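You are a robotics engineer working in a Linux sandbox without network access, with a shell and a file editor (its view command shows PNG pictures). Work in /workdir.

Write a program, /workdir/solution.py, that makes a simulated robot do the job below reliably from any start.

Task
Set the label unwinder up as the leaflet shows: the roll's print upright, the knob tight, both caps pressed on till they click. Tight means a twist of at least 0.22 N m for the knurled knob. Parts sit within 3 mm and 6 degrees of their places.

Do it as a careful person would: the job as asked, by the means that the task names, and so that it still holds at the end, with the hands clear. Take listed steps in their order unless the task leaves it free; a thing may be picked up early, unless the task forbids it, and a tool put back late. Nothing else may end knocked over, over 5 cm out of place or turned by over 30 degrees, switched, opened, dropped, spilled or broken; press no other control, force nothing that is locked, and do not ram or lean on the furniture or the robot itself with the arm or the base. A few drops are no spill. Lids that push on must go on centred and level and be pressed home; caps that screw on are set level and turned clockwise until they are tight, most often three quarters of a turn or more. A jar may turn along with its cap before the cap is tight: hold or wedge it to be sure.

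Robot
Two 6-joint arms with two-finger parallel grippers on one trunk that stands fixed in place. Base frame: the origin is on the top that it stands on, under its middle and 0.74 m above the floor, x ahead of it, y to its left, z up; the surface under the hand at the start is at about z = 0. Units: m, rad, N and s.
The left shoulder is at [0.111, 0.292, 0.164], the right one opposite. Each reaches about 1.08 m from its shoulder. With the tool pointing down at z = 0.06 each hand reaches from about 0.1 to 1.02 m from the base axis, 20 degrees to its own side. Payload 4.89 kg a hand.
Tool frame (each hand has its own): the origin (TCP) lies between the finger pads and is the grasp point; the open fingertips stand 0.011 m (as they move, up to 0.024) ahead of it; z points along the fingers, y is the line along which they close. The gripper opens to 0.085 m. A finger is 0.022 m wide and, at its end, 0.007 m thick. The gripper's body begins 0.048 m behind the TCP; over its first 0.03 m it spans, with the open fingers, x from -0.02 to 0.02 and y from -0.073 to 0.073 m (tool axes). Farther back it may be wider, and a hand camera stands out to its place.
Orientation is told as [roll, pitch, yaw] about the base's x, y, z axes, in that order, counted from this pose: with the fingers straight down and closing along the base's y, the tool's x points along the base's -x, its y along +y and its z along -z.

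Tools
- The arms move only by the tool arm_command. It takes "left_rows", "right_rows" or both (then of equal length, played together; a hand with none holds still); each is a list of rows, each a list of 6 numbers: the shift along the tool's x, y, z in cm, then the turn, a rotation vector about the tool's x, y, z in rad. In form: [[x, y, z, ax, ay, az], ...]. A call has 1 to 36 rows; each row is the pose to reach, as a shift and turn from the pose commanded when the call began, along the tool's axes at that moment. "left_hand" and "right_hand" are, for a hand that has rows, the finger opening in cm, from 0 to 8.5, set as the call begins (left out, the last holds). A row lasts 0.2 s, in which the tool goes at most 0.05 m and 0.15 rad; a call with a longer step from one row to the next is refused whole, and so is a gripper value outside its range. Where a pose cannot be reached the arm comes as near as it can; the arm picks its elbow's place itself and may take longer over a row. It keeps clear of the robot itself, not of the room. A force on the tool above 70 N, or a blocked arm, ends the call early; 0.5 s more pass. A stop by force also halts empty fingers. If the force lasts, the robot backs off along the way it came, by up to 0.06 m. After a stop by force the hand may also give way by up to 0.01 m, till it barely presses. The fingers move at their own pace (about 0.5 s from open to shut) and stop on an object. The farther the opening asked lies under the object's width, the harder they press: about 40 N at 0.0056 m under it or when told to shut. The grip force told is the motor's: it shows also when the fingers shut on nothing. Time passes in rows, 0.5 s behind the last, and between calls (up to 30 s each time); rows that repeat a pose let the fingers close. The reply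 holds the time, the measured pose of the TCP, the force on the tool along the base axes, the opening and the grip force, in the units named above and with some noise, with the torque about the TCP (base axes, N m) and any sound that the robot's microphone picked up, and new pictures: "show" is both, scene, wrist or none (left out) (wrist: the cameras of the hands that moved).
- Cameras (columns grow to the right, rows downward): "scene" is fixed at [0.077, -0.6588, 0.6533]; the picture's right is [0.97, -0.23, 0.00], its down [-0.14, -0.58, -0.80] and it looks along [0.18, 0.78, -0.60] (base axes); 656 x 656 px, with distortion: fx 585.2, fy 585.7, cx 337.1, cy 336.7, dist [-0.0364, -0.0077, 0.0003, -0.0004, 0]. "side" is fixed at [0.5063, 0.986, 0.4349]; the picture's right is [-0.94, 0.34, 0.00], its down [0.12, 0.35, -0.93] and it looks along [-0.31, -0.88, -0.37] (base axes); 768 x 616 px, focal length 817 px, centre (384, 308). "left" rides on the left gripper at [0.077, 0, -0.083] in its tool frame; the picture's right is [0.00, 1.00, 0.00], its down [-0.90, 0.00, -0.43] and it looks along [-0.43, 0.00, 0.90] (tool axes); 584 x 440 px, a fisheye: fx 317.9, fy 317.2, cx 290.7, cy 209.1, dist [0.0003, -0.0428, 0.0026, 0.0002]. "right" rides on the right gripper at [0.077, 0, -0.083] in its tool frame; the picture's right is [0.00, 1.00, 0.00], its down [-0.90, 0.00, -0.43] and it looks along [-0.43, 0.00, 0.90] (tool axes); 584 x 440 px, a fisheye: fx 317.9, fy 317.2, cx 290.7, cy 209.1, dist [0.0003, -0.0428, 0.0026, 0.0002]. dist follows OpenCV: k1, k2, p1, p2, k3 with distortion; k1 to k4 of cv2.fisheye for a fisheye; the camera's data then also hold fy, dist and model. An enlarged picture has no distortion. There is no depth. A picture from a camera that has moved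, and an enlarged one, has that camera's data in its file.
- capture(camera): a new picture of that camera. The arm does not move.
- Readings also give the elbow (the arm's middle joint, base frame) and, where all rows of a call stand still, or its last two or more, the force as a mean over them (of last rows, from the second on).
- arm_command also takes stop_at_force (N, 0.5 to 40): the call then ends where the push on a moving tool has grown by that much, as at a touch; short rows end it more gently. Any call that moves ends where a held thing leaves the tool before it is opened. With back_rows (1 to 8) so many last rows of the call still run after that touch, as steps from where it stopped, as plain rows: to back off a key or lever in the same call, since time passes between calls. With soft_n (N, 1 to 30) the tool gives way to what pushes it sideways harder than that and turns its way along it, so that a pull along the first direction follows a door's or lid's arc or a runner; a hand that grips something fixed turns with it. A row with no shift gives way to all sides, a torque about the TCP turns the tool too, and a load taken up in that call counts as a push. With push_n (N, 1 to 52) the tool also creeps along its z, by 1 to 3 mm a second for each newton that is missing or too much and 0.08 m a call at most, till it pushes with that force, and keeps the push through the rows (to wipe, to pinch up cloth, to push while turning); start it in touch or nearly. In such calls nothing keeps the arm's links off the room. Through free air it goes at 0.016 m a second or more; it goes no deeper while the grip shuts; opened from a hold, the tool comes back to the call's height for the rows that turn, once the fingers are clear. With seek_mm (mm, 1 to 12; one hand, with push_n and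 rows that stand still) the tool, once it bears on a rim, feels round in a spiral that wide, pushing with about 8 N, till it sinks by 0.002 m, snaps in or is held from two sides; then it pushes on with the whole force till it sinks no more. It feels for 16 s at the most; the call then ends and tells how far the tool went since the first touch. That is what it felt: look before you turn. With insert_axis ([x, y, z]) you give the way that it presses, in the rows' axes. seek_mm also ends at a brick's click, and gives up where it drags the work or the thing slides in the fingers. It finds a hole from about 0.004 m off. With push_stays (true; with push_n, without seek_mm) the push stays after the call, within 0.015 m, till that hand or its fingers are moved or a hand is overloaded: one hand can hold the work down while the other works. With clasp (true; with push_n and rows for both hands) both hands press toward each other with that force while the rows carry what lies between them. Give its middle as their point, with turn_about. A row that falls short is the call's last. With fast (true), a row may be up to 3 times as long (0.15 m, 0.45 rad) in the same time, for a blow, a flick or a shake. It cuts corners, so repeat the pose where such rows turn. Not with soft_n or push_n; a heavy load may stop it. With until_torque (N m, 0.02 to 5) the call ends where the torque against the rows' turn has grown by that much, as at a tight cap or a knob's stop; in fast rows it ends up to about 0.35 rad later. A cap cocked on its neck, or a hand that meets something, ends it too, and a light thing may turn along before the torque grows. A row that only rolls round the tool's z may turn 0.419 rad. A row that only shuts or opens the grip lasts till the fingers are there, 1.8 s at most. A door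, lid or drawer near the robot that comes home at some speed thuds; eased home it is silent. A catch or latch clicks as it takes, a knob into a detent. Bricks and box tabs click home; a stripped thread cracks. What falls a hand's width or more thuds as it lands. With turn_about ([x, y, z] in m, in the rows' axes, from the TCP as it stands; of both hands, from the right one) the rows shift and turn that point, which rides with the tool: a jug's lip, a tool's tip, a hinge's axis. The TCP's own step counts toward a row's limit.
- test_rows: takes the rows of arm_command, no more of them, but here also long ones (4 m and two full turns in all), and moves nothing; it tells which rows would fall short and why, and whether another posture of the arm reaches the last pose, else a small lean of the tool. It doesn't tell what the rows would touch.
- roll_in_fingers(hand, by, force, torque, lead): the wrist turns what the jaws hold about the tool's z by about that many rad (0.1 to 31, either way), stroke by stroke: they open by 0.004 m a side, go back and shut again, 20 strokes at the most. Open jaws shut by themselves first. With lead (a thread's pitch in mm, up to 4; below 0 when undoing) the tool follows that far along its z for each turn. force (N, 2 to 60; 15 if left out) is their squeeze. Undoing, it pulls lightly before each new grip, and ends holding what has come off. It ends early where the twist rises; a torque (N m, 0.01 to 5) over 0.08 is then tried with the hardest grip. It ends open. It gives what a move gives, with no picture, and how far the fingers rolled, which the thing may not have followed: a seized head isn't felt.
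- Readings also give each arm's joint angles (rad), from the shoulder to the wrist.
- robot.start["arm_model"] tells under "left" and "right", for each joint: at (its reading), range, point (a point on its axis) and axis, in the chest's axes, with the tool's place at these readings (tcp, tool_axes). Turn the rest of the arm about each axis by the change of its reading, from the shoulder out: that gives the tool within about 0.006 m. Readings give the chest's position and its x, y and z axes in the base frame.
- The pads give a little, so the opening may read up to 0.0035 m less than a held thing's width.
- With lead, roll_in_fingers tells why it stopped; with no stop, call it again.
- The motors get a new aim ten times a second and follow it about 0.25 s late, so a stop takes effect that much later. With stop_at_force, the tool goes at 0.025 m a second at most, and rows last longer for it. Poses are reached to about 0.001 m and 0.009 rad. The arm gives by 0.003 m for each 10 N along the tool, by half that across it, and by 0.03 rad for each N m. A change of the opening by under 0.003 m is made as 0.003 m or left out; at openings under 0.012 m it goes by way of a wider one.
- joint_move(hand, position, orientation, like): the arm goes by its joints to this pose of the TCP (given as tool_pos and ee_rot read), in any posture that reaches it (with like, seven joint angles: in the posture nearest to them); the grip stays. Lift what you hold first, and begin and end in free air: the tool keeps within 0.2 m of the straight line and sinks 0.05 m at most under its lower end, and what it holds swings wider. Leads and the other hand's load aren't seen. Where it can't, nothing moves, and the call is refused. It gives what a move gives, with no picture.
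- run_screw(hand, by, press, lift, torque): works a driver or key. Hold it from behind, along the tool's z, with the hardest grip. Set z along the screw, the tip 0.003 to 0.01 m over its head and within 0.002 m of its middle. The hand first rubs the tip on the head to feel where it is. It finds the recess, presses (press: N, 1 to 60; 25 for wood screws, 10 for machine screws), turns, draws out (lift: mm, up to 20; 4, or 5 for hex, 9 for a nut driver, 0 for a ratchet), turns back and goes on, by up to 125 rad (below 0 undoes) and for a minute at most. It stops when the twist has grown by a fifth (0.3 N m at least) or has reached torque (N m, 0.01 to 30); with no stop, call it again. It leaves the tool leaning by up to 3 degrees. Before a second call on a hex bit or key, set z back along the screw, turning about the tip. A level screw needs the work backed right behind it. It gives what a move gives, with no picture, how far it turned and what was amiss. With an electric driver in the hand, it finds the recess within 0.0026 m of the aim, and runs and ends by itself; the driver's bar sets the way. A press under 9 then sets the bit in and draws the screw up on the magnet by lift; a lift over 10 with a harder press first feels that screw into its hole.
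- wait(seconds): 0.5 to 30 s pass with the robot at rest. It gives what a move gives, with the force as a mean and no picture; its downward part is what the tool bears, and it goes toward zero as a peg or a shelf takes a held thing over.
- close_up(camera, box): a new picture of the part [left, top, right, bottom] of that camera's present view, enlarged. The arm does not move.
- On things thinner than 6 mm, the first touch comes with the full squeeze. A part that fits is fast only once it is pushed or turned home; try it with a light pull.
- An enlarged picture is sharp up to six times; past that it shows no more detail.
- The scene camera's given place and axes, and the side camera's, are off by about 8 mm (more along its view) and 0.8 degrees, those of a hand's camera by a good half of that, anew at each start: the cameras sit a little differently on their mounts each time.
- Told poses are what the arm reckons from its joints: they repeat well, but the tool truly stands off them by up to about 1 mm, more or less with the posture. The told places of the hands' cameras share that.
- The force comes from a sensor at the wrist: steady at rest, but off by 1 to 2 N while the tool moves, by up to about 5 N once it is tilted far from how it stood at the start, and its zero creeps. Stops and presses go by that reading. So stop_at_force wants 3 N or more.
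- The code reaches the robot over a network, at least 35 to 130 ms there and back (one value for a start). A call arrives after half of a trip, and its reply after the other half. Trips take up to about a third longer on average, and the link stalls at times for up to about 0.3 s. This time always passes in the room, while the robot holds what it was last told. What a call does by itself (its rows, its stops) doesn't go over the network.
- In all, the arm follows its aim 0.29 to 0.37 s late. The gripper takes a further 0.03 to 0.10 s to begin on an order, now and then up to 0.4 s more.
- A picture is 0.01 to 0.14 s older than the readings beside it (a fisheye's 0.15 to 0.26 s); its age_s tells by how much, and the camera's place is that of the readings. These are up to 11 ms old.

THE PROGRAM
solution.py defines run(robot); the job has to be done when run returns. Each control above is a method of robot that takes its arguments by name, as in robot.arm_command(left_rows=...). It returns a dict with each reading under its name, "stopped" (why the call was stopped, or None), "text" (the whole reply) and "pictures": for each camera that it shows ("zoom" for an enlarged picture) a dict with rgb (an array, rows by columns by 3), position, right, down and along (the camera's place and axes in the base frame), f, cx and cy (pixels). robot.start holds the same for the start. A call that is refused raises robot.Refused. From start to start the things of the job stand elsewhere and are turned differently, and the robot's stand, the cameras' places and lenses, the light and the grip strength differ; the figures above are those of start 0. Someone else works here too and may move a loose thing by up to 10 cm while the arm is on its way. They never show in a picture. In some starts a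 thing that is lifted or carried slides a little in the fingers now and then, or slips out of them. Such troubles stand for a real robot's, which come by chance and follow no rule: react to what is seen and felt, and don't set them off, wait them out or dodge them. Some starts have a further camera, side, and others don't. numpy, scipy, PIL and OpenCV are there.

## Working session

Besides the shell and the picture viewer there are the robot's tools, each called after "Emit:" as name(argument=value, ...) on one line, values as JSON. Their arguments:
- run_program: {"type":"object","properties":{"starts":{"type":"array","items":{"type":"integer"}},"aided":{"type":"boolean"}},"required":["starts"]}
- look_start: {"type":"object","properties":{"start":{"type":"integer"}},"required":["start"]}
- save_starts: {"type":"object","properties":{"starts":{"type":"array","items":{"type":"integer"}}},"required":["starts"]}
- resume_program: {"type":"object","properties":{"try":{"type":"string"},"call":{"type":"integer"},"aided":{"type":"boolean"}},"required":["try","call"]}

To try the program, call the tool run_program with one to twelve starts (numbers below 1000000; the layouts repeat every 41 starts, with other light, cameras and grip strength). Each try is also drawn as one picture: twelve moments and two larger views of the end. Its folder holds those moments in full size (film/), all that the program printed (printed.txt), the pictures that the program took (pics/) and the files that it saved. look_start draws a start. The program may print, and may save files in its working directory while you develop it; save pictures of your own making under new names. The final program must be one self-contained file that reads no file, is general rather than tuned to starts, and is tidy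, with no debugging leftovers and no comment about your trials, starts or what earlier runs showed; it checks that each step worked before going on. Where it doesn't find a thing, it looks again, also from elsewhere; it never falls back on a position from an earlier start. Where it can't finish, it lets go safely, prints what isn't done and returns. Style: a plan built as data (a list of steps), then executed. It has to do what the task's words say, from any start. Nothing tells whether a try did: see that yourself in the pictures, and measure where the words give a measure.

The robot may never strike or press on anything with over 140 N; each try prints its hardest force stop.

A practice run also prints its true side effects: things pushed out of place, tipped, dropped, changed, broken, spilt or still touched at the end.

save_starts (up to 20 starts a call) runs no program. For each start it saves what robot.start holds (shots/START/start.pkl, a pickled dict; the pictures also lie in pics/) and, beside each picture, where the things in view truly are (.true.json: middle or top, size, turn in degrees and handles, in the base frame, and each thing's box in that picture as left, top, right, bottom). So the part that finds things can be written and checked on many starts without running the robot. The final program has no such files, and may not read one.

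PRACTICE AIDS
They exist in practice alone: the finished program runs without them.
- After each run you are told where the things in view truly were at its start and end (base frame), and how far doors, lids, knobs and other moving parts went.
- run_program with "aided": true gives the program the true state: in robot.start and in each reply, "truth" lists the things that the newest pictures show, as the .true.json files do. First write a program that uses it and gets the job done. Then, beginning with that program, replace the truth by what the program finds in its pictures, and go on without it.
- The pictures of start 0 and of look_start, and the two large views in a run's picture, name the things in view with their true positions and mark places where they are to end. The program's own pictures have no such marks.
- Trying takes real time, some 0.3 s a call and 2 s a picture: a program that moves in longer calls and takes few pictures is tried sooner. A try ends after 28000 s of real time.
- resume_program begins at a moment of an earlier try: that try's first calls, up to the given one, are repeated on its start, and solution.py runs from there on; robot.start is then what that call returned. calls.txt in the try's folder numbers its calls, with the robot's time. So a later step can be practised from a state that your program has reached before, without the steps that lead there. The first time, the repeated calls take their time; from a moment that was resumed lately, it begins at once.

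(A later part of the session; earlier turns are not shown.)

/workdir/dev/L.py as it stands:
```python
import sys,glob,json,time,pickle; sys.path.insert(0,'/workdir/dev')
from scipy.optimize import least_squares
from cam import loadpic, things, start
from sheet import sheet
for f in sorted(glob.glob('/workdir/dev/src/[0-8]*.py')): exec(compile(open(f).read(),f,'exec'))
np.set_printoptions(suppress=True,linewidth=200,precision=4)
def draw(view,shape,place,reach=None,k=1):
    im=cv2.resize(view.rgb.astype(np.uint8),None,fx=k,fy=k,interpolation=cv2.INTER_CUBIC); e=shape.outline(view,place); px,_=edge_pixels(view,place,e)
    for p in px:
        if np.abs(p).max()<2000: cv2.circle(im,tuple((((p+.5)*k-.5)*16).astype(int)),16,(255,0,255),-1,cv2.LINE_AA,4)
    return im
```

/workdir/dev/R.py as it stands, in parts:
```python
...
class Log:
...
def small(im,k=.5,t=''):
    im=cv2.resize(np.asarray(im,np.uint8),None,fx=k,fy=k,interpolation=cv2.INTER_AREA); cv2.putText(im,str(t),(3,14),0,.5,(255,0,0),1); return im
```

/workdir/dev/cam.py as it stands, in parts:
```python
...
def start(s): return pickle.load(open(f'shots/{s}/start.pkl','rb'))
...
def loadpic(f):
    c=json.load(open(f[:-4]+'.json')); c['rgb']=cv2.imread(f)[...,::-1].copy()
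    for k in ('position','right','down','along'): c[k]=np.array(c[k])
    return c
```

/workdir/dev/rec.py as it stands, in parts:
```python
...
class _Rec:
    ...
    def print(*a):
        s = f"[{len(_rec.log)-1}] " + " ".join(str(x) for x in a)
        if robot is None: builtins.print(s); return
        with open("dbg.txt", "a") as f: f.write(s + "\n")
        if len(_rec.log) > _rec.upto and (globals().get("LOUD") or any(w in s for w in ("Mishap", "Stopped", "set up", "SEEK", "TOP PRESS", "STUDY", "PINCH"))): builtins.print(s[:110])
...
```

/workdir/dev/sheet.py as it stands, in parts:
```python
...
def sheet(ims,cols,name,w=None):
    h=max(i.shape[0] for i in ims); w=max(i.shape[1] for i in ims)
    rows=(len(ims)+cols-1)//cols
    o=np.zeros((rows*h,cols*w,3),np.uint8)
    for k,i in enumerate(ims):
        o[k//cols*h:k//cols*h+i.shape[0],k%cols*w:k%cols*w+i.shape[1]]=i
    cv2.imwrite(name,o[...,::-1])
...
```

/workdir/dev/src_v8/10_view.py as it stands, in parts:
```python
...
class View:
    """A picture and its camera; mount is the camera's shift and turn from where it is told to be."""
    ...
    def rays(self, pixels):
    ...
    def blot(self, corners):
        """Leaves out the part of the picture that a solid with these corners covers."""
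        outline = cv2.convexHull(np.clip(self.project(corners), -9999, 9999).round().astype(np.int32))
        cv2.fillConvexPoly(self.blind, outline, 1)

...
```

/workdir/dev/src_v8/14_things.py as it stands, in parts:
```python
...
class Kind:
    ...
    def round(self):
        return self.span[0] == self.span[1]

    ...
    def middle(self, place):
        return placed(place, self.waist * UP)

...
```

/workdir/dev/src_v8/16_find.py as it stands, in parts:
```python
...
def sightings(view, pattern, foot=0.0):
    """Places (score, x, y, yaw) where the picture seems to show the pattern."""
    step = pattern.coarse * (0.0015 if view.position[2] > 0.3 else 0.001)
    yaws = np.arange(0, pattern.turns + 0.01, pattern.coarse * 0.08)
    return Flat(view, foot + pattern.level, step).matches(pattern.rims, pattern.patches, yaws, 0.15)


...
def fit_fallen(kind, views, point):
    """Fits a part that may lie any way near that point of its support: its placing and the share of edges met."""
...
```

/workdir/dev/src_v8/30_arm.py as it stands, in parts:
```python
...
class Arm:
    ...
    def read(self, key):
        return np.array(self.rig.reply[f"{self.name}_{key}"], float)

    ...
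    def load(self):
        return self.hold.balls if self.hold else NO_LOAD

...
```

```bash
cd /workdir && cat > solution.py <<'EOF'
def run(robot):
    print("\n".join(l for l in robot.start["text"].splitlines() if not l.startswith(("right", "chest")) and "joint" not in l and "elbow" not in l))
EOF
cd dev; cat > k1.py <<'EOF'
import pickle,glob,numpy as np
np.set_printoptions(suppress=True,precision=4,linewidth=200)
for d in sorted(glob.glob('/workdir/runs/04[69]_*')):
    try: log=pickle.load(open(d+'/log.pkl','rb'))
    except Exception: continue
    for i,(n,k,r) in enumerate(log):
        if n=='roll_in_fingers':
            h=k['hand']; p=[x for x in log[:i] if not isinstance(x[2],str) and 'left_tool_pos' in x[2]][-1][2]
            print(d[-12:],i,h,np.array(p[h+'_tool_pos']),p[h+'_contact_force'],'->',np.array(r[h+'_tool_pos']),r[h+'_contact_force'],r['fingers rolled'],r.get('strokes'),round(r['time']-p['time']),str(r['stopped'])[:40])
EOF
python3 k1.py
```

```text
046_start624 192 right [0.3345 0.1195 0.1172] [-0.5, 0.6, 1.0] -> [0.3352 0.1207 0.1135] [-0.8, -0.4, 0.6] 18.326 7 67 None
046_start624 194 right [0.3344 0.1195 0.1135] [-0.8, 0.1, -0.1] -> [0.3351 0.1198 0.1106] [-1.1, 0.2, 0.1] 15.708 6 65 None
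046_start624 196 right [0.3349 0.1198 0.1106] [-0.8, 0.1, 0.3] -> [0.3348 0.12   0.109 ] [-0.8, -0.5, -0.7] 3.944 4 36 the twist at the wrist rose to the torqu
046_start625 176 right [0.2853 0.0701 0.1173] [0.2, -0.4, 0.5] -> [0.2851 0.0701 0.1146] [-0.1, -0.1, 0.2] 18.326 7 65 None
046_start625 178 right [0.2848 0.0701 0.1134] [0.3, -0.4, 0.2] -> [0.2849 0.0699 0.111 ] [-0.1, -0.2, 0.1] 15.708 6 64 None
046_start625 180 right [0.2849 0.0698 0.111 ] [0.1, -0.3, -0.2] -> [0.285  0.0698 0.1093] [0.1, 0.2, 0.0] 3.979 4 36 the twist at the wrist rose to the torqu
046_start626 194 right [0.2853 0.0701 0.1178] [0.4, -0.3, 0.6] -> [0.285  0.0703 0.1139] [0.1, -0.1, 0.0] 18.326 7 64 None
046_start626 196 right [0.2854 0.0705 0.1146] [-0.1, -0.2, -0.6] -> [0.2855 0.07   0.1124] [0.0, 0.0, 0.1] 15.708 6 62 None
046_start626 198 right [0.2851 0.0703 0.1113] [-0.3, 0.0, -0.1] -> [0.2852 0.0702 0.1097] [-0.3, -0.1, -0.5] 3.84 4 34 the twist at the wrist rose to the torqu
046_start627 150 right [0.2852 0.07   0.117 ] [0.3, 1.0, 0.8] -> [0.2849 0.0693 0.1135] [0.2, 0.4, 0.7] 18.326 7 66 None
046_start627 152 right [0.2849 0.0693 0.1134] [0.1, 0.5, 1.0] -> [0.2849 0.0696 0.1099] [0.4, 0.6, 0.9] 15.708 6 64 None
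046_start627 154 right [0.2847 0.0697 0.111 ] [-0.1, 1.1, 0.0] -> [0.2849 0.0697 0.1105] [0.5, 0.6, 0.3] 4.049 4 36 the twist at the wrist rose to the torqu
046_start628 182 right [0.2855 0.0709 0.1174] [0.0, -0.2, 0.3] -> [0.285  0.0704 0.1139] [-0.8, 0.1, -0.4] 18.326 7 66 None
046_start628 184 right [0.2856 0.0709 0.1136] [-0.9, -0.5, 0.0] -> [0.2848 0.0704 0.1119] [-0.2, 0.1, -0.8] 15.708 6 64 None
046_start628 186 right [0.2852 0.0715 0.1108] [-1.2, 0.5, -0.1] -> [0.2849 0.0701 0.1092] [-0.3, 0.6, -0.3] 3.944 4 36 the twist at the wrist rose to the torqu
046_start629 150 right [0.3336 0.1192 0.1166] [-0.1, 0.8, -0.8] -> [0.3339 0.1191 0.1149] [0.0, 0.2, 0.3] 18.326 7 63 None
046_start629 152 right [0.3342 0.1192 0.1137] [-0.8, 0.4, 0.5] -> [0.3345 0.1196 0.1115] [-0.3, 0.4, 0.2] 15.708 6 64 None
046_start629 154 right [0.3342 0.1194 0.1104] [0.2, 0.4, 0.5] -> [0.3345 0.1197 0.11  ] [-1.1, 0.6, 0.8] 6.685 5 46 the twist at the wrist rose to the torqu
046_start630 154 left [0.2849 0.3701 0.1171] [-0.4, -0.5, 1.5] -> [0.2852 0.3698 0.1136] [-0.1, -0.4, -0.2] 17.453 7 65 None
046_start630 156 left [0.2851 0.3698 0.1135] [0.3, -0.1, 0.5] -> [0.2847 0.3695 0.1099] [0.4, -0.4, 0.5] 15.708 6 63 None
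046_start630 158 left [0.2853 0.3701 0.1112] [0.5, 0.1, 0.0] -> [0.2853 0.3697 0.1097] [-0.3, 0.3, 0.1] 4.451 4 34 the twist at the wrist rose to the torqu
046_start631 149 right [0.3349 0.1195 0.1165] [0.1, 0.2, 1.2] -> [0.3349 0.1199 0.1133] [0.0, 0.2, -0.2] 18.326 7 64 None
046_start631 151 right [0.3349 0.1198 0.1132] [0.4, 0.3, 0.0] -> [0.3352 0.1195 0.1114] [-0.2, 0.5, 0.0] 15.708 6 62 None
046_start631 153 right [0.3343 0.1188 0.1092] [-0.2, 0.1, 0.1] -> [0.335  0.1201 0.1092] [0.1, 0.4, -0.1] 4.032 4 36 the twist at the wrist rose to the torqu
046_start632 149 right [0.336  0.1208 0.118 ] [0.3, 0.0, 1.0] -> [0.3347 0.1184 0.1149] [0.5, 0.1, -0.2] 18.326 7 64 None
046_start632 151 right [0.3365 0.1207 0.1148] [0.0, 0.0, 0.2] -> [0.3351 0.1206 0.1117] [0.8, -0.1, 0.1] 15.708 6 61 None
046_start632 153 right [0.3363 0.1213 0.1119] [0.4, -0.2, 0.3] -> [0.3354 0.1207 0.1108] [0.6, -0.5, 0.4] 3.997 4 34 the twist at the wrist rose to the torqu
046_start633 150 right [0.2848 0.1193 0.1173] [0.2, 0.6, 0.7] -> [0.285  0.1192 0.1138] [0.5, 0.4, 0.0] 18.151 7 66 None
046_start633 152 right [0.2848 0.1192 0.1138] [0.5, 0.3, 0.1] -> [0.2851 0.1192 0.1107] [0.3, 0.0, -0.3] 15.708 6 63 None
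046_start633 154 right [0.2851 0.1192 0.1106] [0.0, 0.2, -0.5] -> [0.2851 0.1196 0.1093] [0.6, -0.3, -0.1] 3.979 4 35 the twist at the wrist rose to the torqu
046_start634 150 right [0.2855 0.0699 0.1165] [-0.9, 0.8, 0.8] -> [0.285  0.0698 0.1132] [-0.4, 0.1, 0.6] 18.326 7 65 None
046_start634 152 right [0.286  0.0701 0.1132] [-0.9, -0.5, -0.3] -> [0.2853 0.0704 0.1108] [-1.0, -1.1, 0.2] 15.708 6 64 None
046_start634 154 right [0.2853 0.0697 0.11  ] [-0.5, -0.7, -0.2] -> [0.2852 0.0697 0.1089] [-0.5, 0.1, -0.7] 3.944 4 36 the twist at the wrist rose to the torqu
046_start664 198 left [0.3343 0.5194 0.1178] [0.3, -0.2, 0.7] -> [0.3352 0.5204 0.1143] [-1.3, -0.4, 0.3] 18.326 7 68 None
046_start664 200 left [0.3343 0.5194 0.1143] [-1.6, -0.1, 0.4] -> [0.3352 0.5198 0.1105] [-1.0, 0.5, 0.5] 15.708 6 65 None
046_start664 202 left [0.3347 0.5192 0.1114] [-0.8, 0.2, 0.7] -> [0.3348 0.5196 0.1103] [-1.3, 0.4, -0.2] 3.997 4 36 the twist at the wrist rose to the torqu
049_start635 154 left [0.3362 0.1186 0.1169] [0.1, 0.1, 0.3] -> [0.3344 0.1197 0.1141] [0.1, 0.2, -0.4] 18.326 7 64 None
049_start635 156 left [0.3368 0.1186 0.113 ] [-0.1, 0.2, -0.3] -> [0.335  0.1193 0.1103] [-0.2, -0.2, -0.1] 15.708 6 63 None
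049_start635 158 left [0.3357 0.1186 0.1103] [-0.1, -0.1, -0.4] -> [0.3344 0.1194 0.1092] [-0.1, 0.4, -0.4] 3.997 4 35 the twist at the wrist rose to the torqu
049_start645 155 left [0.2847 0.0707 0.1168] [-0.2, 0.3, 1.0] -> [0.2855 0.0702 0.1143] [-0.7, 0.0, -0.4] 18.5 7 66 None
049_start645 157 left [0.2842 0.0712 0.1132] [-0.5, 0.2, -0.2] -> [0.2847 0.0706 0.1097] [-0.8, 0.4, -0.1] 15.708 6 64 None
049_start645 159 left [0.2844 0.0704 0.1103] [-1.1, 0.3, -0.3] -> [0.285  0.0704 0.1091] [-0.5, 0.0, -0.5] 3.944 4 36 the twist at the wrist rose to the torqu
```

Emit:
resume_program(try="048_start635", call=153)

```text
start 635: the program ran to its end; ended at 254 s after 0 calls; force stops 0; side effects: reel knob is still touched; picture: runs/051_start635/film.png
truly, at the start (base frame, m): hub flange middle [0.149, 0.16, 0.025], turned -156.0 degrees; basil label roll middle [0.187, -0.022, 0.023], turned -33.0 degrees; cover flange middle [0.385, 0.299, 0.009], turned 178.0 degrees; guide roller middle [0.464, -0.055, 0.025], turned 79.0 degrees; guide roller middle [0.179, -0.239, 0.025], turned 153.0 degrees; peel plate middle [0.36, -0.219, 0.036], turned -126.0 degrees; knurled knob middle [0.335, 0.482, 0.009], turned -83.0 degrees; retaining cap middle [0.445, -0.253, 0.008], turned 161.0 degrees; retaining cap middle [0.267, -0.122, 0.008], turned 142.0 degrees; leaflet middle [0.627, 0.063, 0.133], turned -91.0 degrees; plate stand middle [0.36, -0.219, 0.008], turned -126.0 degrees
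truly, at the end (base frame, m): hub flange middle [0.335, 0.12, 0.041], turned -171.0 degrees; basil label roll middle [0.335, 0.121, 0.042], turned -32.0 degrees; cover flange middle [0.335, 0.12, 0.075], turned 179.0 degrees; guide roller middle [0.464, -0.055, 0.025], turned 79.0 degrees; guide roller middle [0.179, -0.239, 0.025], turned 153.0 degrees; peel plate middle [0.36, -0.219, 0.036], turned -126.0 degrees; knurled knob middle [0.335, 0.12, 0.1], turned -134.0 degrees; retaining cap middle [0.445, -0.253, 0.008], turned 161.0 degrees; retaining cap middle [0.267, -0.122, 0.008], turned 142.0 degrees; leaflet middle [0.627, 0.063, 0.133], turned -91.0 degrees; plate stand middle [0.36, -0.219, 0.008], turned -126.0 degrees
time: 253.5
left_tool_pos: [0.3363, 0.1184, 0.1162]
left_ee_rot: [0.005, 0.005, -0.524]
left_contact_force: [-0.6, 0.4, 0.1]
left_wrist_torque: [-0.06, -0.02, -0.01]
left_width: 0.0327
left_grasp_force: 33.3
stopped in row 5 (left hand): the force on the tool changed by as much as was asked; the commanded pose now lies on the row's line, as far along as the tool got
```

Emit:
resume_program(try="048_start635", call=154)

```text
start 635: the program ran to its end; ended at 319 s after 0 calls; force stops 0; side effects: none; picture: runs/052_start635/film.png
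truly, at the start (base frame, m): hub flange middle [0.149, 0.16, 0.025], turned -156.0 degrees; basil label roll middle [0.187, -0.022, 0.023], turned -33.0 degrees; cover flange middle [0.385, 0.299, 0.009], turned 178.0 degrees; guide roller middle [0.464, -0.055, 0.025], turned 79.0 degrees; guide roller middle [0.179, -0.239, 0.025], turned 153.0 degrees; peel plate middle [0.36, -0.219, 0.036], turned -126.0 degrees; knurled knob middle [0.335, 0.482, 0.009], turned -83.0 degrees; retaining cap middle [0.445, -0.253, 0.008], turned 161.0 degrees; retaining cap middle [0.267, -0.122, 0.008], turned 142.0 degrees; leaflet middle [0.627, 0.063, 0.133], turned -91.0 degrees; plate stand middle [0.36, -0.219, 0.008], turned -126.0 degrees
truly, at the end (base frame, m): hub flange middle [0.335, 0.12, 0.041], turned -171.0 degrees; basil label roll middle [0.335, 0.121, 0.042], turned -32.0 degrees; cover flange middle [0.335, 0.12, 0.075], turned 179.0 degrees; guide roller middle [0.464, -0.055, 0.025], turned 79.0 degrees; guide roller middle [0.179, -0.239, 0.025], turned 153.0 degrees; peel plate middle [0.36, -0.219, 0.036], turned -126.0 degrees; knurled knob middle [0.335, 0.12, 0.096], turned -105.0 degrees; retaining cap middle [0.445, -0.253, 0.008], turned 161.0 degrees; retaining cap middle [0.267, -0.122, 0.008], turned 142.0 degrees; leaflet middle [0.627, 0.063, 0.133], turned -91.0 degrees; plate stand middle [0.36, -0.219, 0.008], turned -126.0 degrees
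time: 318.8
left_tool_pos: [0.3348, 0.1198, 0.1127]
left_ee_rot: [-0.002, 0.002, 3.138]
left_contact_force: [0.4, 0.3, -0.5]
left_mean force: [-0.23, -0.07, -0.43]
left_wrist_torque: [-0.02, 0.05, -0.02]
left_width: 0.0489
left_grasp_force: 0.0
fingers rolled: 18.326
strokes: 7
```

Emit:
resume_program(try="048_start635", call=155)

```text
start 635: the program ran to its end; ended at 320 s after 0 calls; force stops 0; side effects: none; picture: runs/053_start635/film.png
truly, at the start (base frame, m): hub flange middle [0.149, 0.16, 0.025], turned -156.0 degrees; basil label roll middle [0.187, -0.022, 0.023], turned -33.0 degrees; cover flange middle [0.385, 0.299, 0.009], turned 178.0 degrees; guide roller middle [0.464, -0.055, 0.025], turned 79.0 degrees; guide roller middle [0.179, -0.239, 0.025], turned 153.0 degrees; peel plate middle [0.36, -0.219, 0.036], turned -126.0 degrees; knurled knob middle [0.335, 0.482, 0.009], turned -83.0 degrees; retaining cap middle [0.445, -0.253, 0.008], turned 161.0 degrees; retaining cap middle [0.267, -0.122, 0.008], turned 142.0 degrees; leaflet middle [0.627, 0.063, 0.133], turned -91.0 degrees; plate stand middle [0.36, -0.219, 0.008], turned -126.0 degrees
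truly, at the end (base frame, m): hub flange middle [0.335, 0.12, 0.041], turned -171.0 degrees; basil label roll middle [0.335, 0.121, 0.042], turned -32.0 degrees; cover flange middle [0.335, 0.12, 0.075], turned 179.0 degrees; guide roller middle [0.464, -0.055, 0.025], turned 79.0 degrees; guide roller middle [0.179, -0.239, 0.025], turned 153.0 degrees; peel plate middle [0.36, -0.219, 0.036], turned -126.0 degrees; knurled knob middle [0.335, 0.12, 0.096], turned -105.0 degrees; retaining cap middle [0.445, -0.253, 0.008], turned 161.0 degrees; retaining cap middle [0.267, -0.122, 0.008], turned 142.0 degrees; leaflet middle [0.627, 0.063, 0.133], turned -91.0 degrees; plate stand middle [0.36, -0.219, 0.008], turned -126.0 degrees
time: 320.3
left_tool_pos: [0.3364, 0.1177, 0.1127]
left_ee_rot: [0.003, 0.009, 3.138]
left_contact_force: [-0.1, 0.2, -0.7]
left_wrist_torque: [-0.02, 0.0, -0.02]
left_width: 0.0489
left_grasp_force: 0.1
```

```bash
cd /workdir/dev; cat sub.py; cat > k2.py <<'EOF'
from R import *
L=Log('049_start645'); print(L.rig.right.shoulder,L.rig.left.shoulder,L.rig.right.rest)
print(open(L.dir+'/dbg.txt').read()[:1500])
EOF
python3 k2.py; cd ../runs/048_start645; grep -c . calls.txt; sed -n 160,260p calls.txt | awk '{printf "%s:%s:%s ", $1,$2,$4}'; ls pics | grep png | sed -n 45,90p | tr '\n' ' '
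```

```text
def sub(f,a,b):
    f='/workdir/dev/src/'+f
    s=open(f).read(); assert s.count(a)==1,(f,a,s.count(a)); open(f,'w').write(s.replace(a,b))
[ 0.06   -0.4202  0.164 ] [0.06   0.4198 0.164 ] [-0.0878 -0.6462  0.68   -2.      0.    ]
[42] SURVEY 11 [ 0.4843  0.1169 -0.      0.      0.      0.0106] [ 0.2866  0.0046  0.      0.      0.     -1.5775]
[55] CAL left 4 [ 0.2851  0.006  -1.5675] [-0.0022  0.0056  0.0082 -0.0012 -0.0047 -0.0031] 0.7
[72] CAL right 4 [ 0.2853  0.0048 -1.5695] [ 0.001  -0.0039  0.0033 -0.0004  0.0011 -0.0082] 0.76
[75] hub flange right [0.216  0.2155 0.0455 1.0472 0.    ] [0.     0.     1.0472]
[77]    measure [0.2166 0.2163 1.0472] 0.69
[80]    measure [0.2168 0.216  1.0472] 0.72
[81]    closed 0.024 25.1
[82]    measure [0.2171 0.2158 1.049 ] 0.8
[87]    hold [-0.5  0.   0.3] 0.0 0.3 [0.82 0.82] 
[89]    lower True -0.6 None
[92]    at seat [ 0.6  0.2  0.2 -2.1  5.6  0. ] 0.51
[95] label roll right [0.357  0.3909 0.0388 0.7854 0.    ] [0.     0.     0.7854]
[97]    measure [0.3572 0.3906 0.7854] 0.79
[100]    measure [0.3571 0.3902 0.7854] 0.55
[101]    closed 0.0576 25.3
[102]    measure [0.3576 0.3893 0.784 ] 0.56
[107]    hold [-0.1  0.  -0.1] 0.1 0.2 [0.67 0.72] 
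[109]    lower True -0.1 None
[112]    at seat [ 1.3  0.4  0.2  2.1 11.5  0. ] 0.77
[115] cover flange right [0.3615 0.2196 0.0284 0.7854 0.    ] [0.     0.     0.7854]
[117]    measure [0.3622 0.2195 0.7854] 0.63
[120]    measure [0.3623 0.2195 0.7854] 0.59
[121]    closed 0.0315 25.4
[122]    measure [0.3626 0.2189 0.792 ] 0.46
[127]    hold [-0.1  0.   0.1] -0.0 0.0 [0.6  0.67] 
[129]    lower True -0.6 None
[132]    at seat [ 0.3 -0.4  0.5  1.9 -7.3  0. ] 0.59
[140] knob left [ 0.075   0.1258  0.0258 -1.0472  0.  
1473
160:296.2:close_up 161:296.3:test_rows 162:298.1:arm_command 163:298.3:close_up 164:298.4:test_rows 165:303.4:arm_command 166:303.5:close_up 167:303.7:test_rows 168:308.5:arm_command 169:313.3:arm_command 170:313.4:close_up 171:323.4:arm_command 172:323.5:test_rows 173:327.1:arm_command 174:330.5:arm_command 175:330.7:test_rows 176:336.5:arm_command 177:336.6:test_rows 178:341.2:arm_command 179:345.6:arm_command 180:350.0:arm_command 181:350.2:close_up 182:351.8:arm_command 183:356.4:arm_command 184:356.6:close_up 185:358.5:arm_command 186:358.7:close_up 187:358.9:test_rows 188:361.1:arm_command 189:361.3:test_rows 190:363.9:arm_command 191:364.0:close_up 192:366.2:arm_command 193:367.9:arm_command 194:435.5:roll_in_fingers 195:437.1:arm_command 196:501.9:roll_in_fingers 197:503.5:arm_command 198:539.3:roll_in_fingers 199:541.1:arm_command 200:543.0:arm_command 201:544.3:arm_command 202:545.5:arm_command 203:547.5:arm_command 204:547.8:close_up 205:550.8:arm_command 206:550.9:test_rows 207:555.5:arm_command 208:555.6:test_rows 209:561.5:arm_command 210:561.7:test_rows 211:566.1:arm_command 212:570.5:arm_command 213:574.7:arm_command 214:575.0:capture 215:576.0:close_up 216:577.7:arm_command 217:582.3:arm_command 218:582.4:close_up 219:584.5:arm_command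 220:584.7:close_up 221:584.9:test_rows 222:587.1:arm_command 223:587.3:test_rows 224:589.3:arm_command 225:590.7:arm_command 226:592.7:arm_command 227:592.8:test_rows 228:595.4:arm_command 229:595.6:capture 230:595.7:test_rows 231:600.7:arm_command 232:600.9:capture 233:601.0:test_rows 234:605.9:arm_command 235:610.7:arm_command 236:610.8:capture 237:623.4:test_rows 238:628.0:arm_command 239:628.1:capture 240:631.0:close_up 241:631.2:test_rows 242:632.9:arm_command 243:633.0:close_up 244:633.2:test_rows 245:638.2:arm_command 246:638.3:close_up 247:638.5:test_rows 248:642.5:arm_command 249:646.3:arm_command 250:646.6:close_up 251:649.9:test_rows 252:654.1:arm_command 253:654.2:capture 254:657.4:close_up 255:657.5:test_rows 256:659.5:arm_command 257:659.6:close_up 258:659.8:test_rows 259:664.8:arm_command 260:664.9:close_up 1060_zoom.png 1064_zoom.png 1069_zoom.png 1072_left.png 1075_left.png 1078_left.png 107_zoom.png 1081_left.png 1084_left.png 1092_right.png 1095_right.png 1098_right.png 1101_right.png 1109_left.png 1110_zoom.png 1113_zoom.png 1116_zoom.png 1122_zoom.png 1127_left.png 1128_zoom.png 1131_zoom.png 1134_zoom.png 1138_zoom.png 113_zoom.png 1144_left.png 1147_left.png 1151_left.png 1154_left.png 1155_zoom.png 1158_zoom.png 1161_zoom.png 1166_zoom.png 1169_left.png 1172_left.png 1173_zoom.png 1176_zoom.png 1179_zoom.png 1183_zoom.png 1188_left.png 118_right.png 1191_left.png 1194_left.png 1197_left.png 119_zoom.png 1200_left.png 1208_right.png 
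```

```bash
cd /workdir/runs/048_start645/pics; ls | grep png | sort -n | sed -n 55,100p | tr '\n' ' '; cd /workdir/dev; cat sheet.py cam.py | head -50; grep -n "DBG" src/50_hand.py src/40_scene.py | cut -c1-170
```

```text
219_zoom.png 225_zoom.png 241_zoom.png 252_left.png 253_zoom.png 256_zoom.png 258_zoom.png 267_left.png 271_left.png 275_left.png 278_left.png 279_zoom.png 283_zoom.png 286_zoom.png 290_zoom.png 293_left.png 294_zoom.png 297_zoom.png 300_zoom.png 305_zoom.png 308_left.png 311_left.png 314_left.png 317_left.png 320_left.png 323_left.png 332_right.png 335_right.png 338_right.png 341_right.png 344_right.png 347_right.png 356_left.png 357_zoom.png 360_zoom.png 363_zoom.png 368_zoom.png 377_left.png 380_left.png 384_left.png 387_left.png 388_zoom.png 392_zoom.png 395_zoom.png 400_zoom.png 403_left.png import pickle,sys,numpy as np,cv2
def sheet(ims,cols,name,w=None):
    h=max(i.shape[0] for i in ims); w=max(i.shape[1] for i in ims)
    rows=(len(ims)+cols-1)//cols
    o=np.zeros((rows*h,cols*w,3),np.uint8)
    for k,i in enumerate(ims):
        o[k//cols*h:k//cols*h+i.shape[0],k%cols*w:k%cols*w+i.shape[1]]=i
    cv2.imwrite(name,o[...,::-1])
if __name__=='__main__':
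    cam=sys.argv[1]; ims=[]
    for s in map(int,sys.argv[2:]):
        d=pickle.load(open(f'shots/{s}/start.pkl','rb'))
        if cam in d['pictures']:
            im=d['pictures'][cam]['rgb'].copy(); cv2.putText(im,str(s),(5,25),0,1,(255,255,0),2); ims.append(im)
    sheet(ims,3,'dev/sheet.png')
import numpy as np, cv2, json, glob, pickle
def project(c,P):
    P=np.asarray(P,float); d=P-np.asarray(c['position'])
    x=d@np.asarray(c['right']);y=d@np.asarray(c['down']);z=d@np.asarray(c['along'])
    fy=c.get('fy',c['f'])
    m=c.get('model')
    if m=='fisheye':
        r=np.hypot(x,y)+1e-12; th=np.arctan2(r,z); k=c['dist']
        t=th*(1+k[0]*th**2+k[1]*th**4+k[2]*th**6+k[3]*th**8)
        u,v=t*x/r,t*y/r
    else:
        u,v=x/z,y/z
        if m=='radial':
            k=c['dist']; r2=u*u+v*v; s=1+k[0]*r2+k[1]*r2**2+k[4]*r2**3
            u,v=u*s+2*k[2]*u*v+k[3]*(r2+2*u*u), v*s+k[2]*(r2+2*v*v)+2*k[3]*u*v
    return np.stack([c['f']*u+c['cx'],fy*v+c['cy']],-1)
def things(s):
    th={}
    for f in glob.glob(f'shots/{s}/pics/*.true.json'):
        for t in json.load(open(f))['things']:
            th[(t['name'],tuple(t['centre']))]=t
    return list(th.values())
def start(s): return pickle.load(open(f'shots/{s}/start.pkl','rb'))
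def warp(c,P):
    uv=project(c,P).astype(np.float32)
    return cv2.remap(c['rgb'],uv[...,0],uv[...,1],cv2.INTER_LINEAR)
def loadpic(f):
    c=json.load(open(f[:-4]+'.json')); c['rgb']=cv2.imread(f)[...,::-1].copy()
    for k in ('position','right','down','along'): c[k]=np.array(c[k])
    return c
src/50_hand.py:135:    print("   measure", seen[[0,1,5]], round(met,2))  #DBG
src/50_hand.py:149:        print("   reach", ((arm.pose - pose)[:3] * 1000).round(1))  #DBG
src/50_hand.py:159:    print("   closed", arm.opening, arm.read("grasp_force"))  #DBG
src/50_hand.py:175:    print("   draw out", move, gaps[len(gaps) // 2].round(4), gaps.max().round(4))  #DBG
src/50_hand.py:249:                print(step.part.name, arm.name, pose, place[3:])  #DBG
src/50_hand.py:262:        print("   PINCH", part.name, arm.name, pose, round(kind.width, 4), arm.opening)  #DBG
src/50_hand.py:334:        print("   hold", ((sight.foot - hold.sight.foot) * 1000).round(1), round((sight.tilt - hold.sight.tilt) * 57, 1), round(moved * 1000, 1), np.ro
src/50_hand.py:380:            print("   set down", place, (arm.pose - pose)[2])  #DBG
src/50_hand.py:427:        print("   at seat", ((place - home) * 1000).round(1), round(met, 2))  #DBG
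src/40_scene.py:55:        print("SURVEY", len(views), self.room.leaflet, plate)  #DBG
src/40_scene.py:84:        print("CAL", arm.name, len(views), plate[[0,1,5]], mount, round(met,2))  #DBG
src/40_scene.py:151:        print("   traces", np.round(likeliest(entries, 0.2)[:5], 3).tolist())  #DBG
src/40_scene.py:179:        print("   STUDY", part.name, len(views), kind.middle(place), place[3:], round(met, 2))  #DBG
```

```bash
cd /workdir/dev; cat > k3.py <<'EOF'
from R import *
D='/workdir/runs/048_start645/pics/'
ims=[]
for n in ['267_left','275_left','278_left','279_zoom','283_zoom','286_zoom','290_zoom','293_left','294_zoom','297_zoom','300_zoom','305_zoom']:
    im=cv2.imread(D+n+'.png')[...,::-1]; k=min(400/im.shape[1],320/im.shape[0]); ims.append(small(im,k,n))
sheet(ims,4,'sheet.png')
EOF
python3 k3.py
```

```text
(no output)
```

View /workdir/dev/sheet.png

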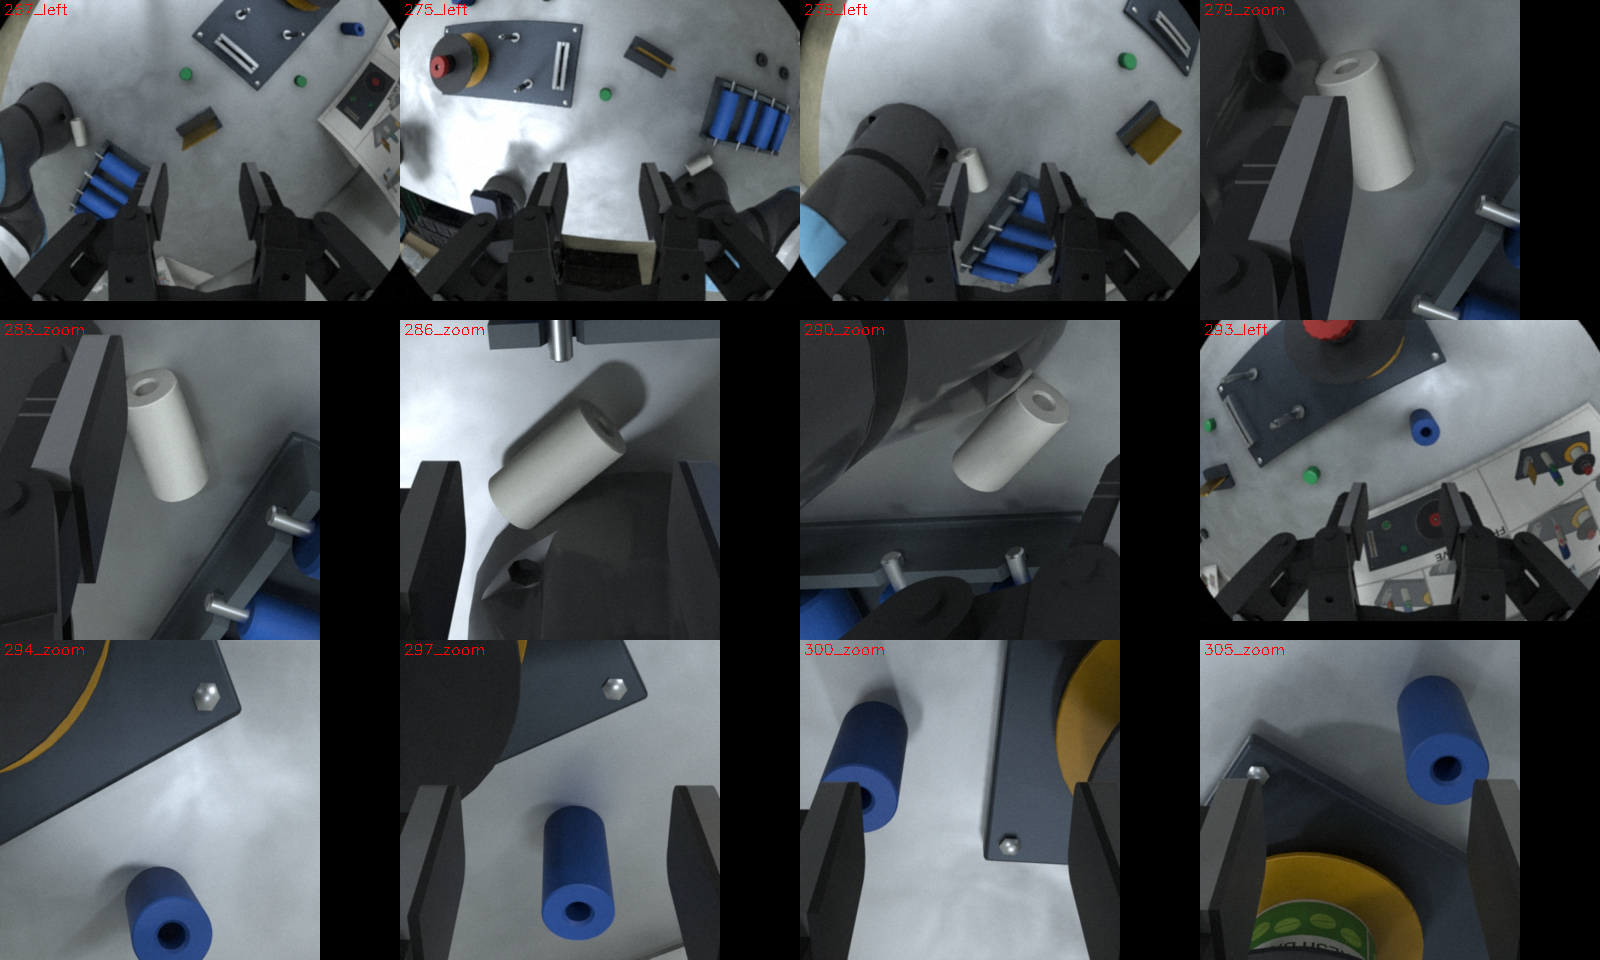

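```bash
cd /workdir/dev; cat > k4.py <<'EOF'
from R import *
D='/workdir/runs/048_start645/pics/'
L=Log('049_start645'); rig=L.rig; A=rig.left
def V(n,op=0.046):
    c=loadpic(D+n+'.png'); v=View(c,A.mount)
    return v,c
names=sorted([f.split('/')[-1][:-4] for f in glob.glob(D+'*.png')],key=lambda s:int(s.split('_')[0]))
print(V('279_zoom')[1].keys())
# tool pose from the camera
def view(n):
    c=loadpic(D+n+'.png'); v=View(c,A.mount)
    full=np.array([c['right'],c['down'],c['along']]).T
    return v
ims=[]
for grp in (['279_zoom','283_zoom','286_zoom','290_zoom'],['357_zoom','360_zoom','363_zoom','368_zoom'],['388_zoom','392_zoom','395_zoom','400_zoom']):
    vs=[view(n) for n in grp]
    print([v.position for v in vs])
    place,met=fit_fallen(WHITE_ROLLER,vs,np.array([.147,-.388,0]))
    print(grp,WHITE_ROLLER.middle(place),place[3:],met,[round(fit(WHITE_ROLLER.shape,[v],place,[1e-5]*6,[.0005])[2],2) for v in vs])
    for v in vs:
        im=draw(v,WHITE_ROLLER.shape,place); ims.append(small(im,min(400/im.shape[1],320/im.shape[0])))
sheet(ims,4,'sheet.png')
EOF
python3 k4.py
```

```text
dict_keys(['position', 'right', 'down', 'along', 'f', 'cx', 'cy', 'age_s', 'rgb'])
[array([ 0.1145, -0.2438,  0.2359]), array([ 0.0936, -0.2247,  0.2176]), array([ 0.2722, -0.3943,  0.2174]), array([ 0.0282, -0.2655,  0.218 ])]
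['279_zoom', '283_zoom', '286_zoom', '290_zoom'] [ 0.1484 -0.3867  0.0128] [0.0052 1.5654 5.4361] 0.6583747927031509 [np.float64(0.71), np.float64(0.61), np.float64(0.47), np.float64(0.83)]
[array([ 0.1144, -0.2433,  0.2365]), array([ 0.0931, -0.2261,  0.2178]), array([ 0.272 , -0.3963,  0.2177]), array([ 0.0283, -0.2674,  0.218 ])]
['357_zoom', '360_zoom', '363_zoom', '368_zoom'] [ 0.1485 -0.3867  0.0129] [-0.0002  1.5666  5.4361] 0.6451077943615257 [np.float64(0.69), np.float64(0.71), np.float64(0.39), np.float64(0.81)]
[array([ 0.1186, -0.2411,  0.2354]), array([ 0.0912, -0.2267,  0.2173]), array([ 0.2717, -0.396 ,  0.2179]), array([ 0.0278, -0.2674,  0.2175])]
['388_zoom', '392_zoom', '395_zoom', '400_zoom'] [ 0.1485 -0.3867  0.0129] [0.0048 1.5671 5.4341] 0.6423841059602649 [np.float64(0.77), np.float64(0.45), np.float64(0.52), np.float64(0.85)]
```

View /workdir/dev/sheet.png

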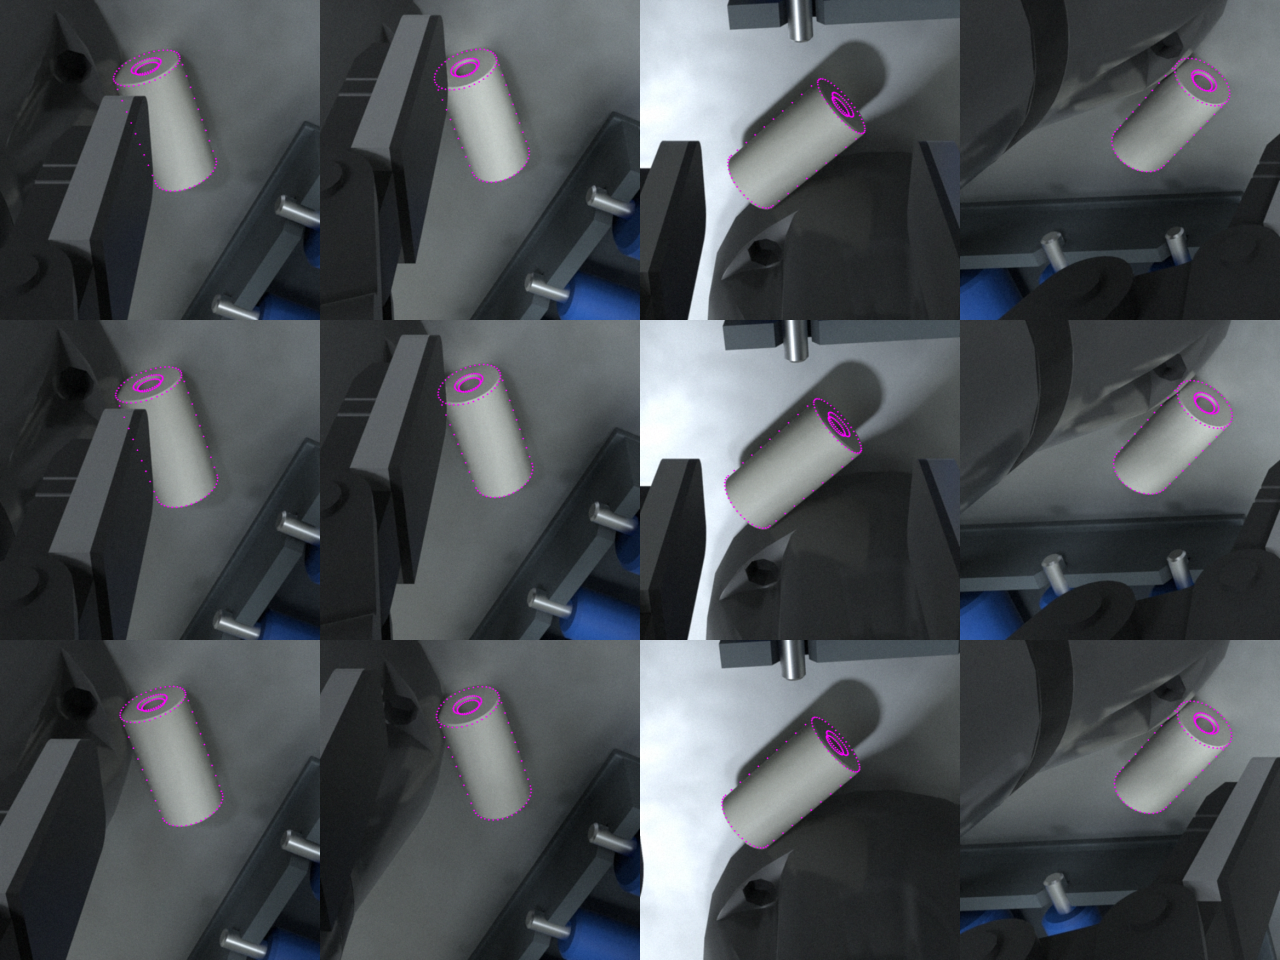

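```bash
cd /workdir/dev; cat > k5.py <<'EOF'
from R import *
D='/workdir/runs/048_start645/pics/'
L=Log('049_start645'); rig=L.rig; A=rig.left
def view(n): return View(loadpic(D+n+'.png'),A.mount)
for grp in (['279_zoom','283_zoom','286_zoom','290_zoom'],['357_zoom','360_zoom','363_zoom','368_zoom'],['388_zoom','392_zoom','395_zoom','400_zoom']):
    vs=[view(n) for n in grp]
    for v in vs: v.blot(TRUNK_BAR)
    print([round(v.blind.mean(),2) for v in vs])
    # where do the zooms point
    for v in vs[1:]:
        r=v.rays(np.array(v.rgb.shape[1::-1])/2); print('  aim',v.position+r*(0.025-v.position[2])/r[2])
for n in ['267_left','271_left','275_left','278_left','356_left','387_left']:
    v=view(n)
    print(n,v.position,np.round([e for p in WHITE_ROLLER.lying for e in sightings(v,p)][:4],3).tolist(), np.round(sightings(v,WHITE_ROLLER.standing)[:2],3).tolist())
EOF
python3 k5.py
```

```text
[np.float64(0.0), np.float64(0.0), np.float64(0.0), np.float64(0.0)]
  aim [ 0.1534 -0.3986  0.025 ]
  aim [ 0.1489 -0.3886  0.025 ]
  aim [ 0.1626 -0.4077  0.025 ]
[np.float64(0.0), np.float64(0.0), np.float64(0.0), np.float64(0.0)]
  aim [ 0.1532 -0.4016  0.025 ]
  aim [ 0.1488 -0.3899  0.025 ]
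  aim [ 0.1615 -0.4081  0.025 ]
[np.float64(0.0), np.float64(0.0), np.float64(0.0), np.float64(0.0)]
  aim [ 0.1532 -0.4001  0.025 ]
  aim [ 0.1483 -0.3906  0.025 ]
  aim [ 0.1616 -0.4087  0.025 ]
267_left [ 0.2356 -0.1331  0.3545] [[0.788, 0.147, -0.391, 2.4], [0.618, 0.336, -0.428, 1.92], [0.468, 0.504, 0.121, 0.48], [0.431, 0.366, 0.074, 1.52]] [[0.187, 0.251, -0.055, 0.0], [0.179, 0.431, -0.223, 0.0]]
271_left [ 0.2552 -0.222   0.3547] [[0.51, 0.302, -0.103, 0.0], [0.481, -0.027, -0.058, 2.56], [0.466, 0.425, 0.069, 1.04], [0.443, 0.275, -0.103, 0.0]] [[0.292, 0.0, -0.073, 0.0], [0.241, 0.309, -0.115, 0.0]]
275_left [ 0.3224 -0.1615  0.3552] [[0.807, 0.146, -0.39, 2.4], [0.561, 0.23, -0.102, 1.6], [0.465, 0.341, -0.103, 1.52], [0.45, 0.125, -0.046, 1.68]] [[0.297, 0.252, -0.056, 0.0], [0.252, 0.147, -0.041, 0.0]]
278_left [ 0.1145 -0.2438  0.2359] [[0.437, 0.156, -0.393, 2.08], [0.325, -0.014, -0.372, 0.96], [0.315, -0.03, -0.402, 1.2], [0.311, -0.039, -0.426, 1.28]] []
356_left [ 0.1143 -0.2433  0.2365] [[0.488, 0.156, -0.392, 2.08], [0.323, -0.012, -0.372, 0.96], [0.314, 0.276, -0.334, 2.64], [0.313, -0.038, -0.426, 1.28]] []
387_left [ 0.1185 -0.2411  0.2353] [[0.63, 0.152, -0.392, 2.32], [0.329, -0.034, -0.41, 1.2], [0.328, 0.333, -0.334, 2.64], [0.308, 0.0, -0.357, 0.8]] []
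```

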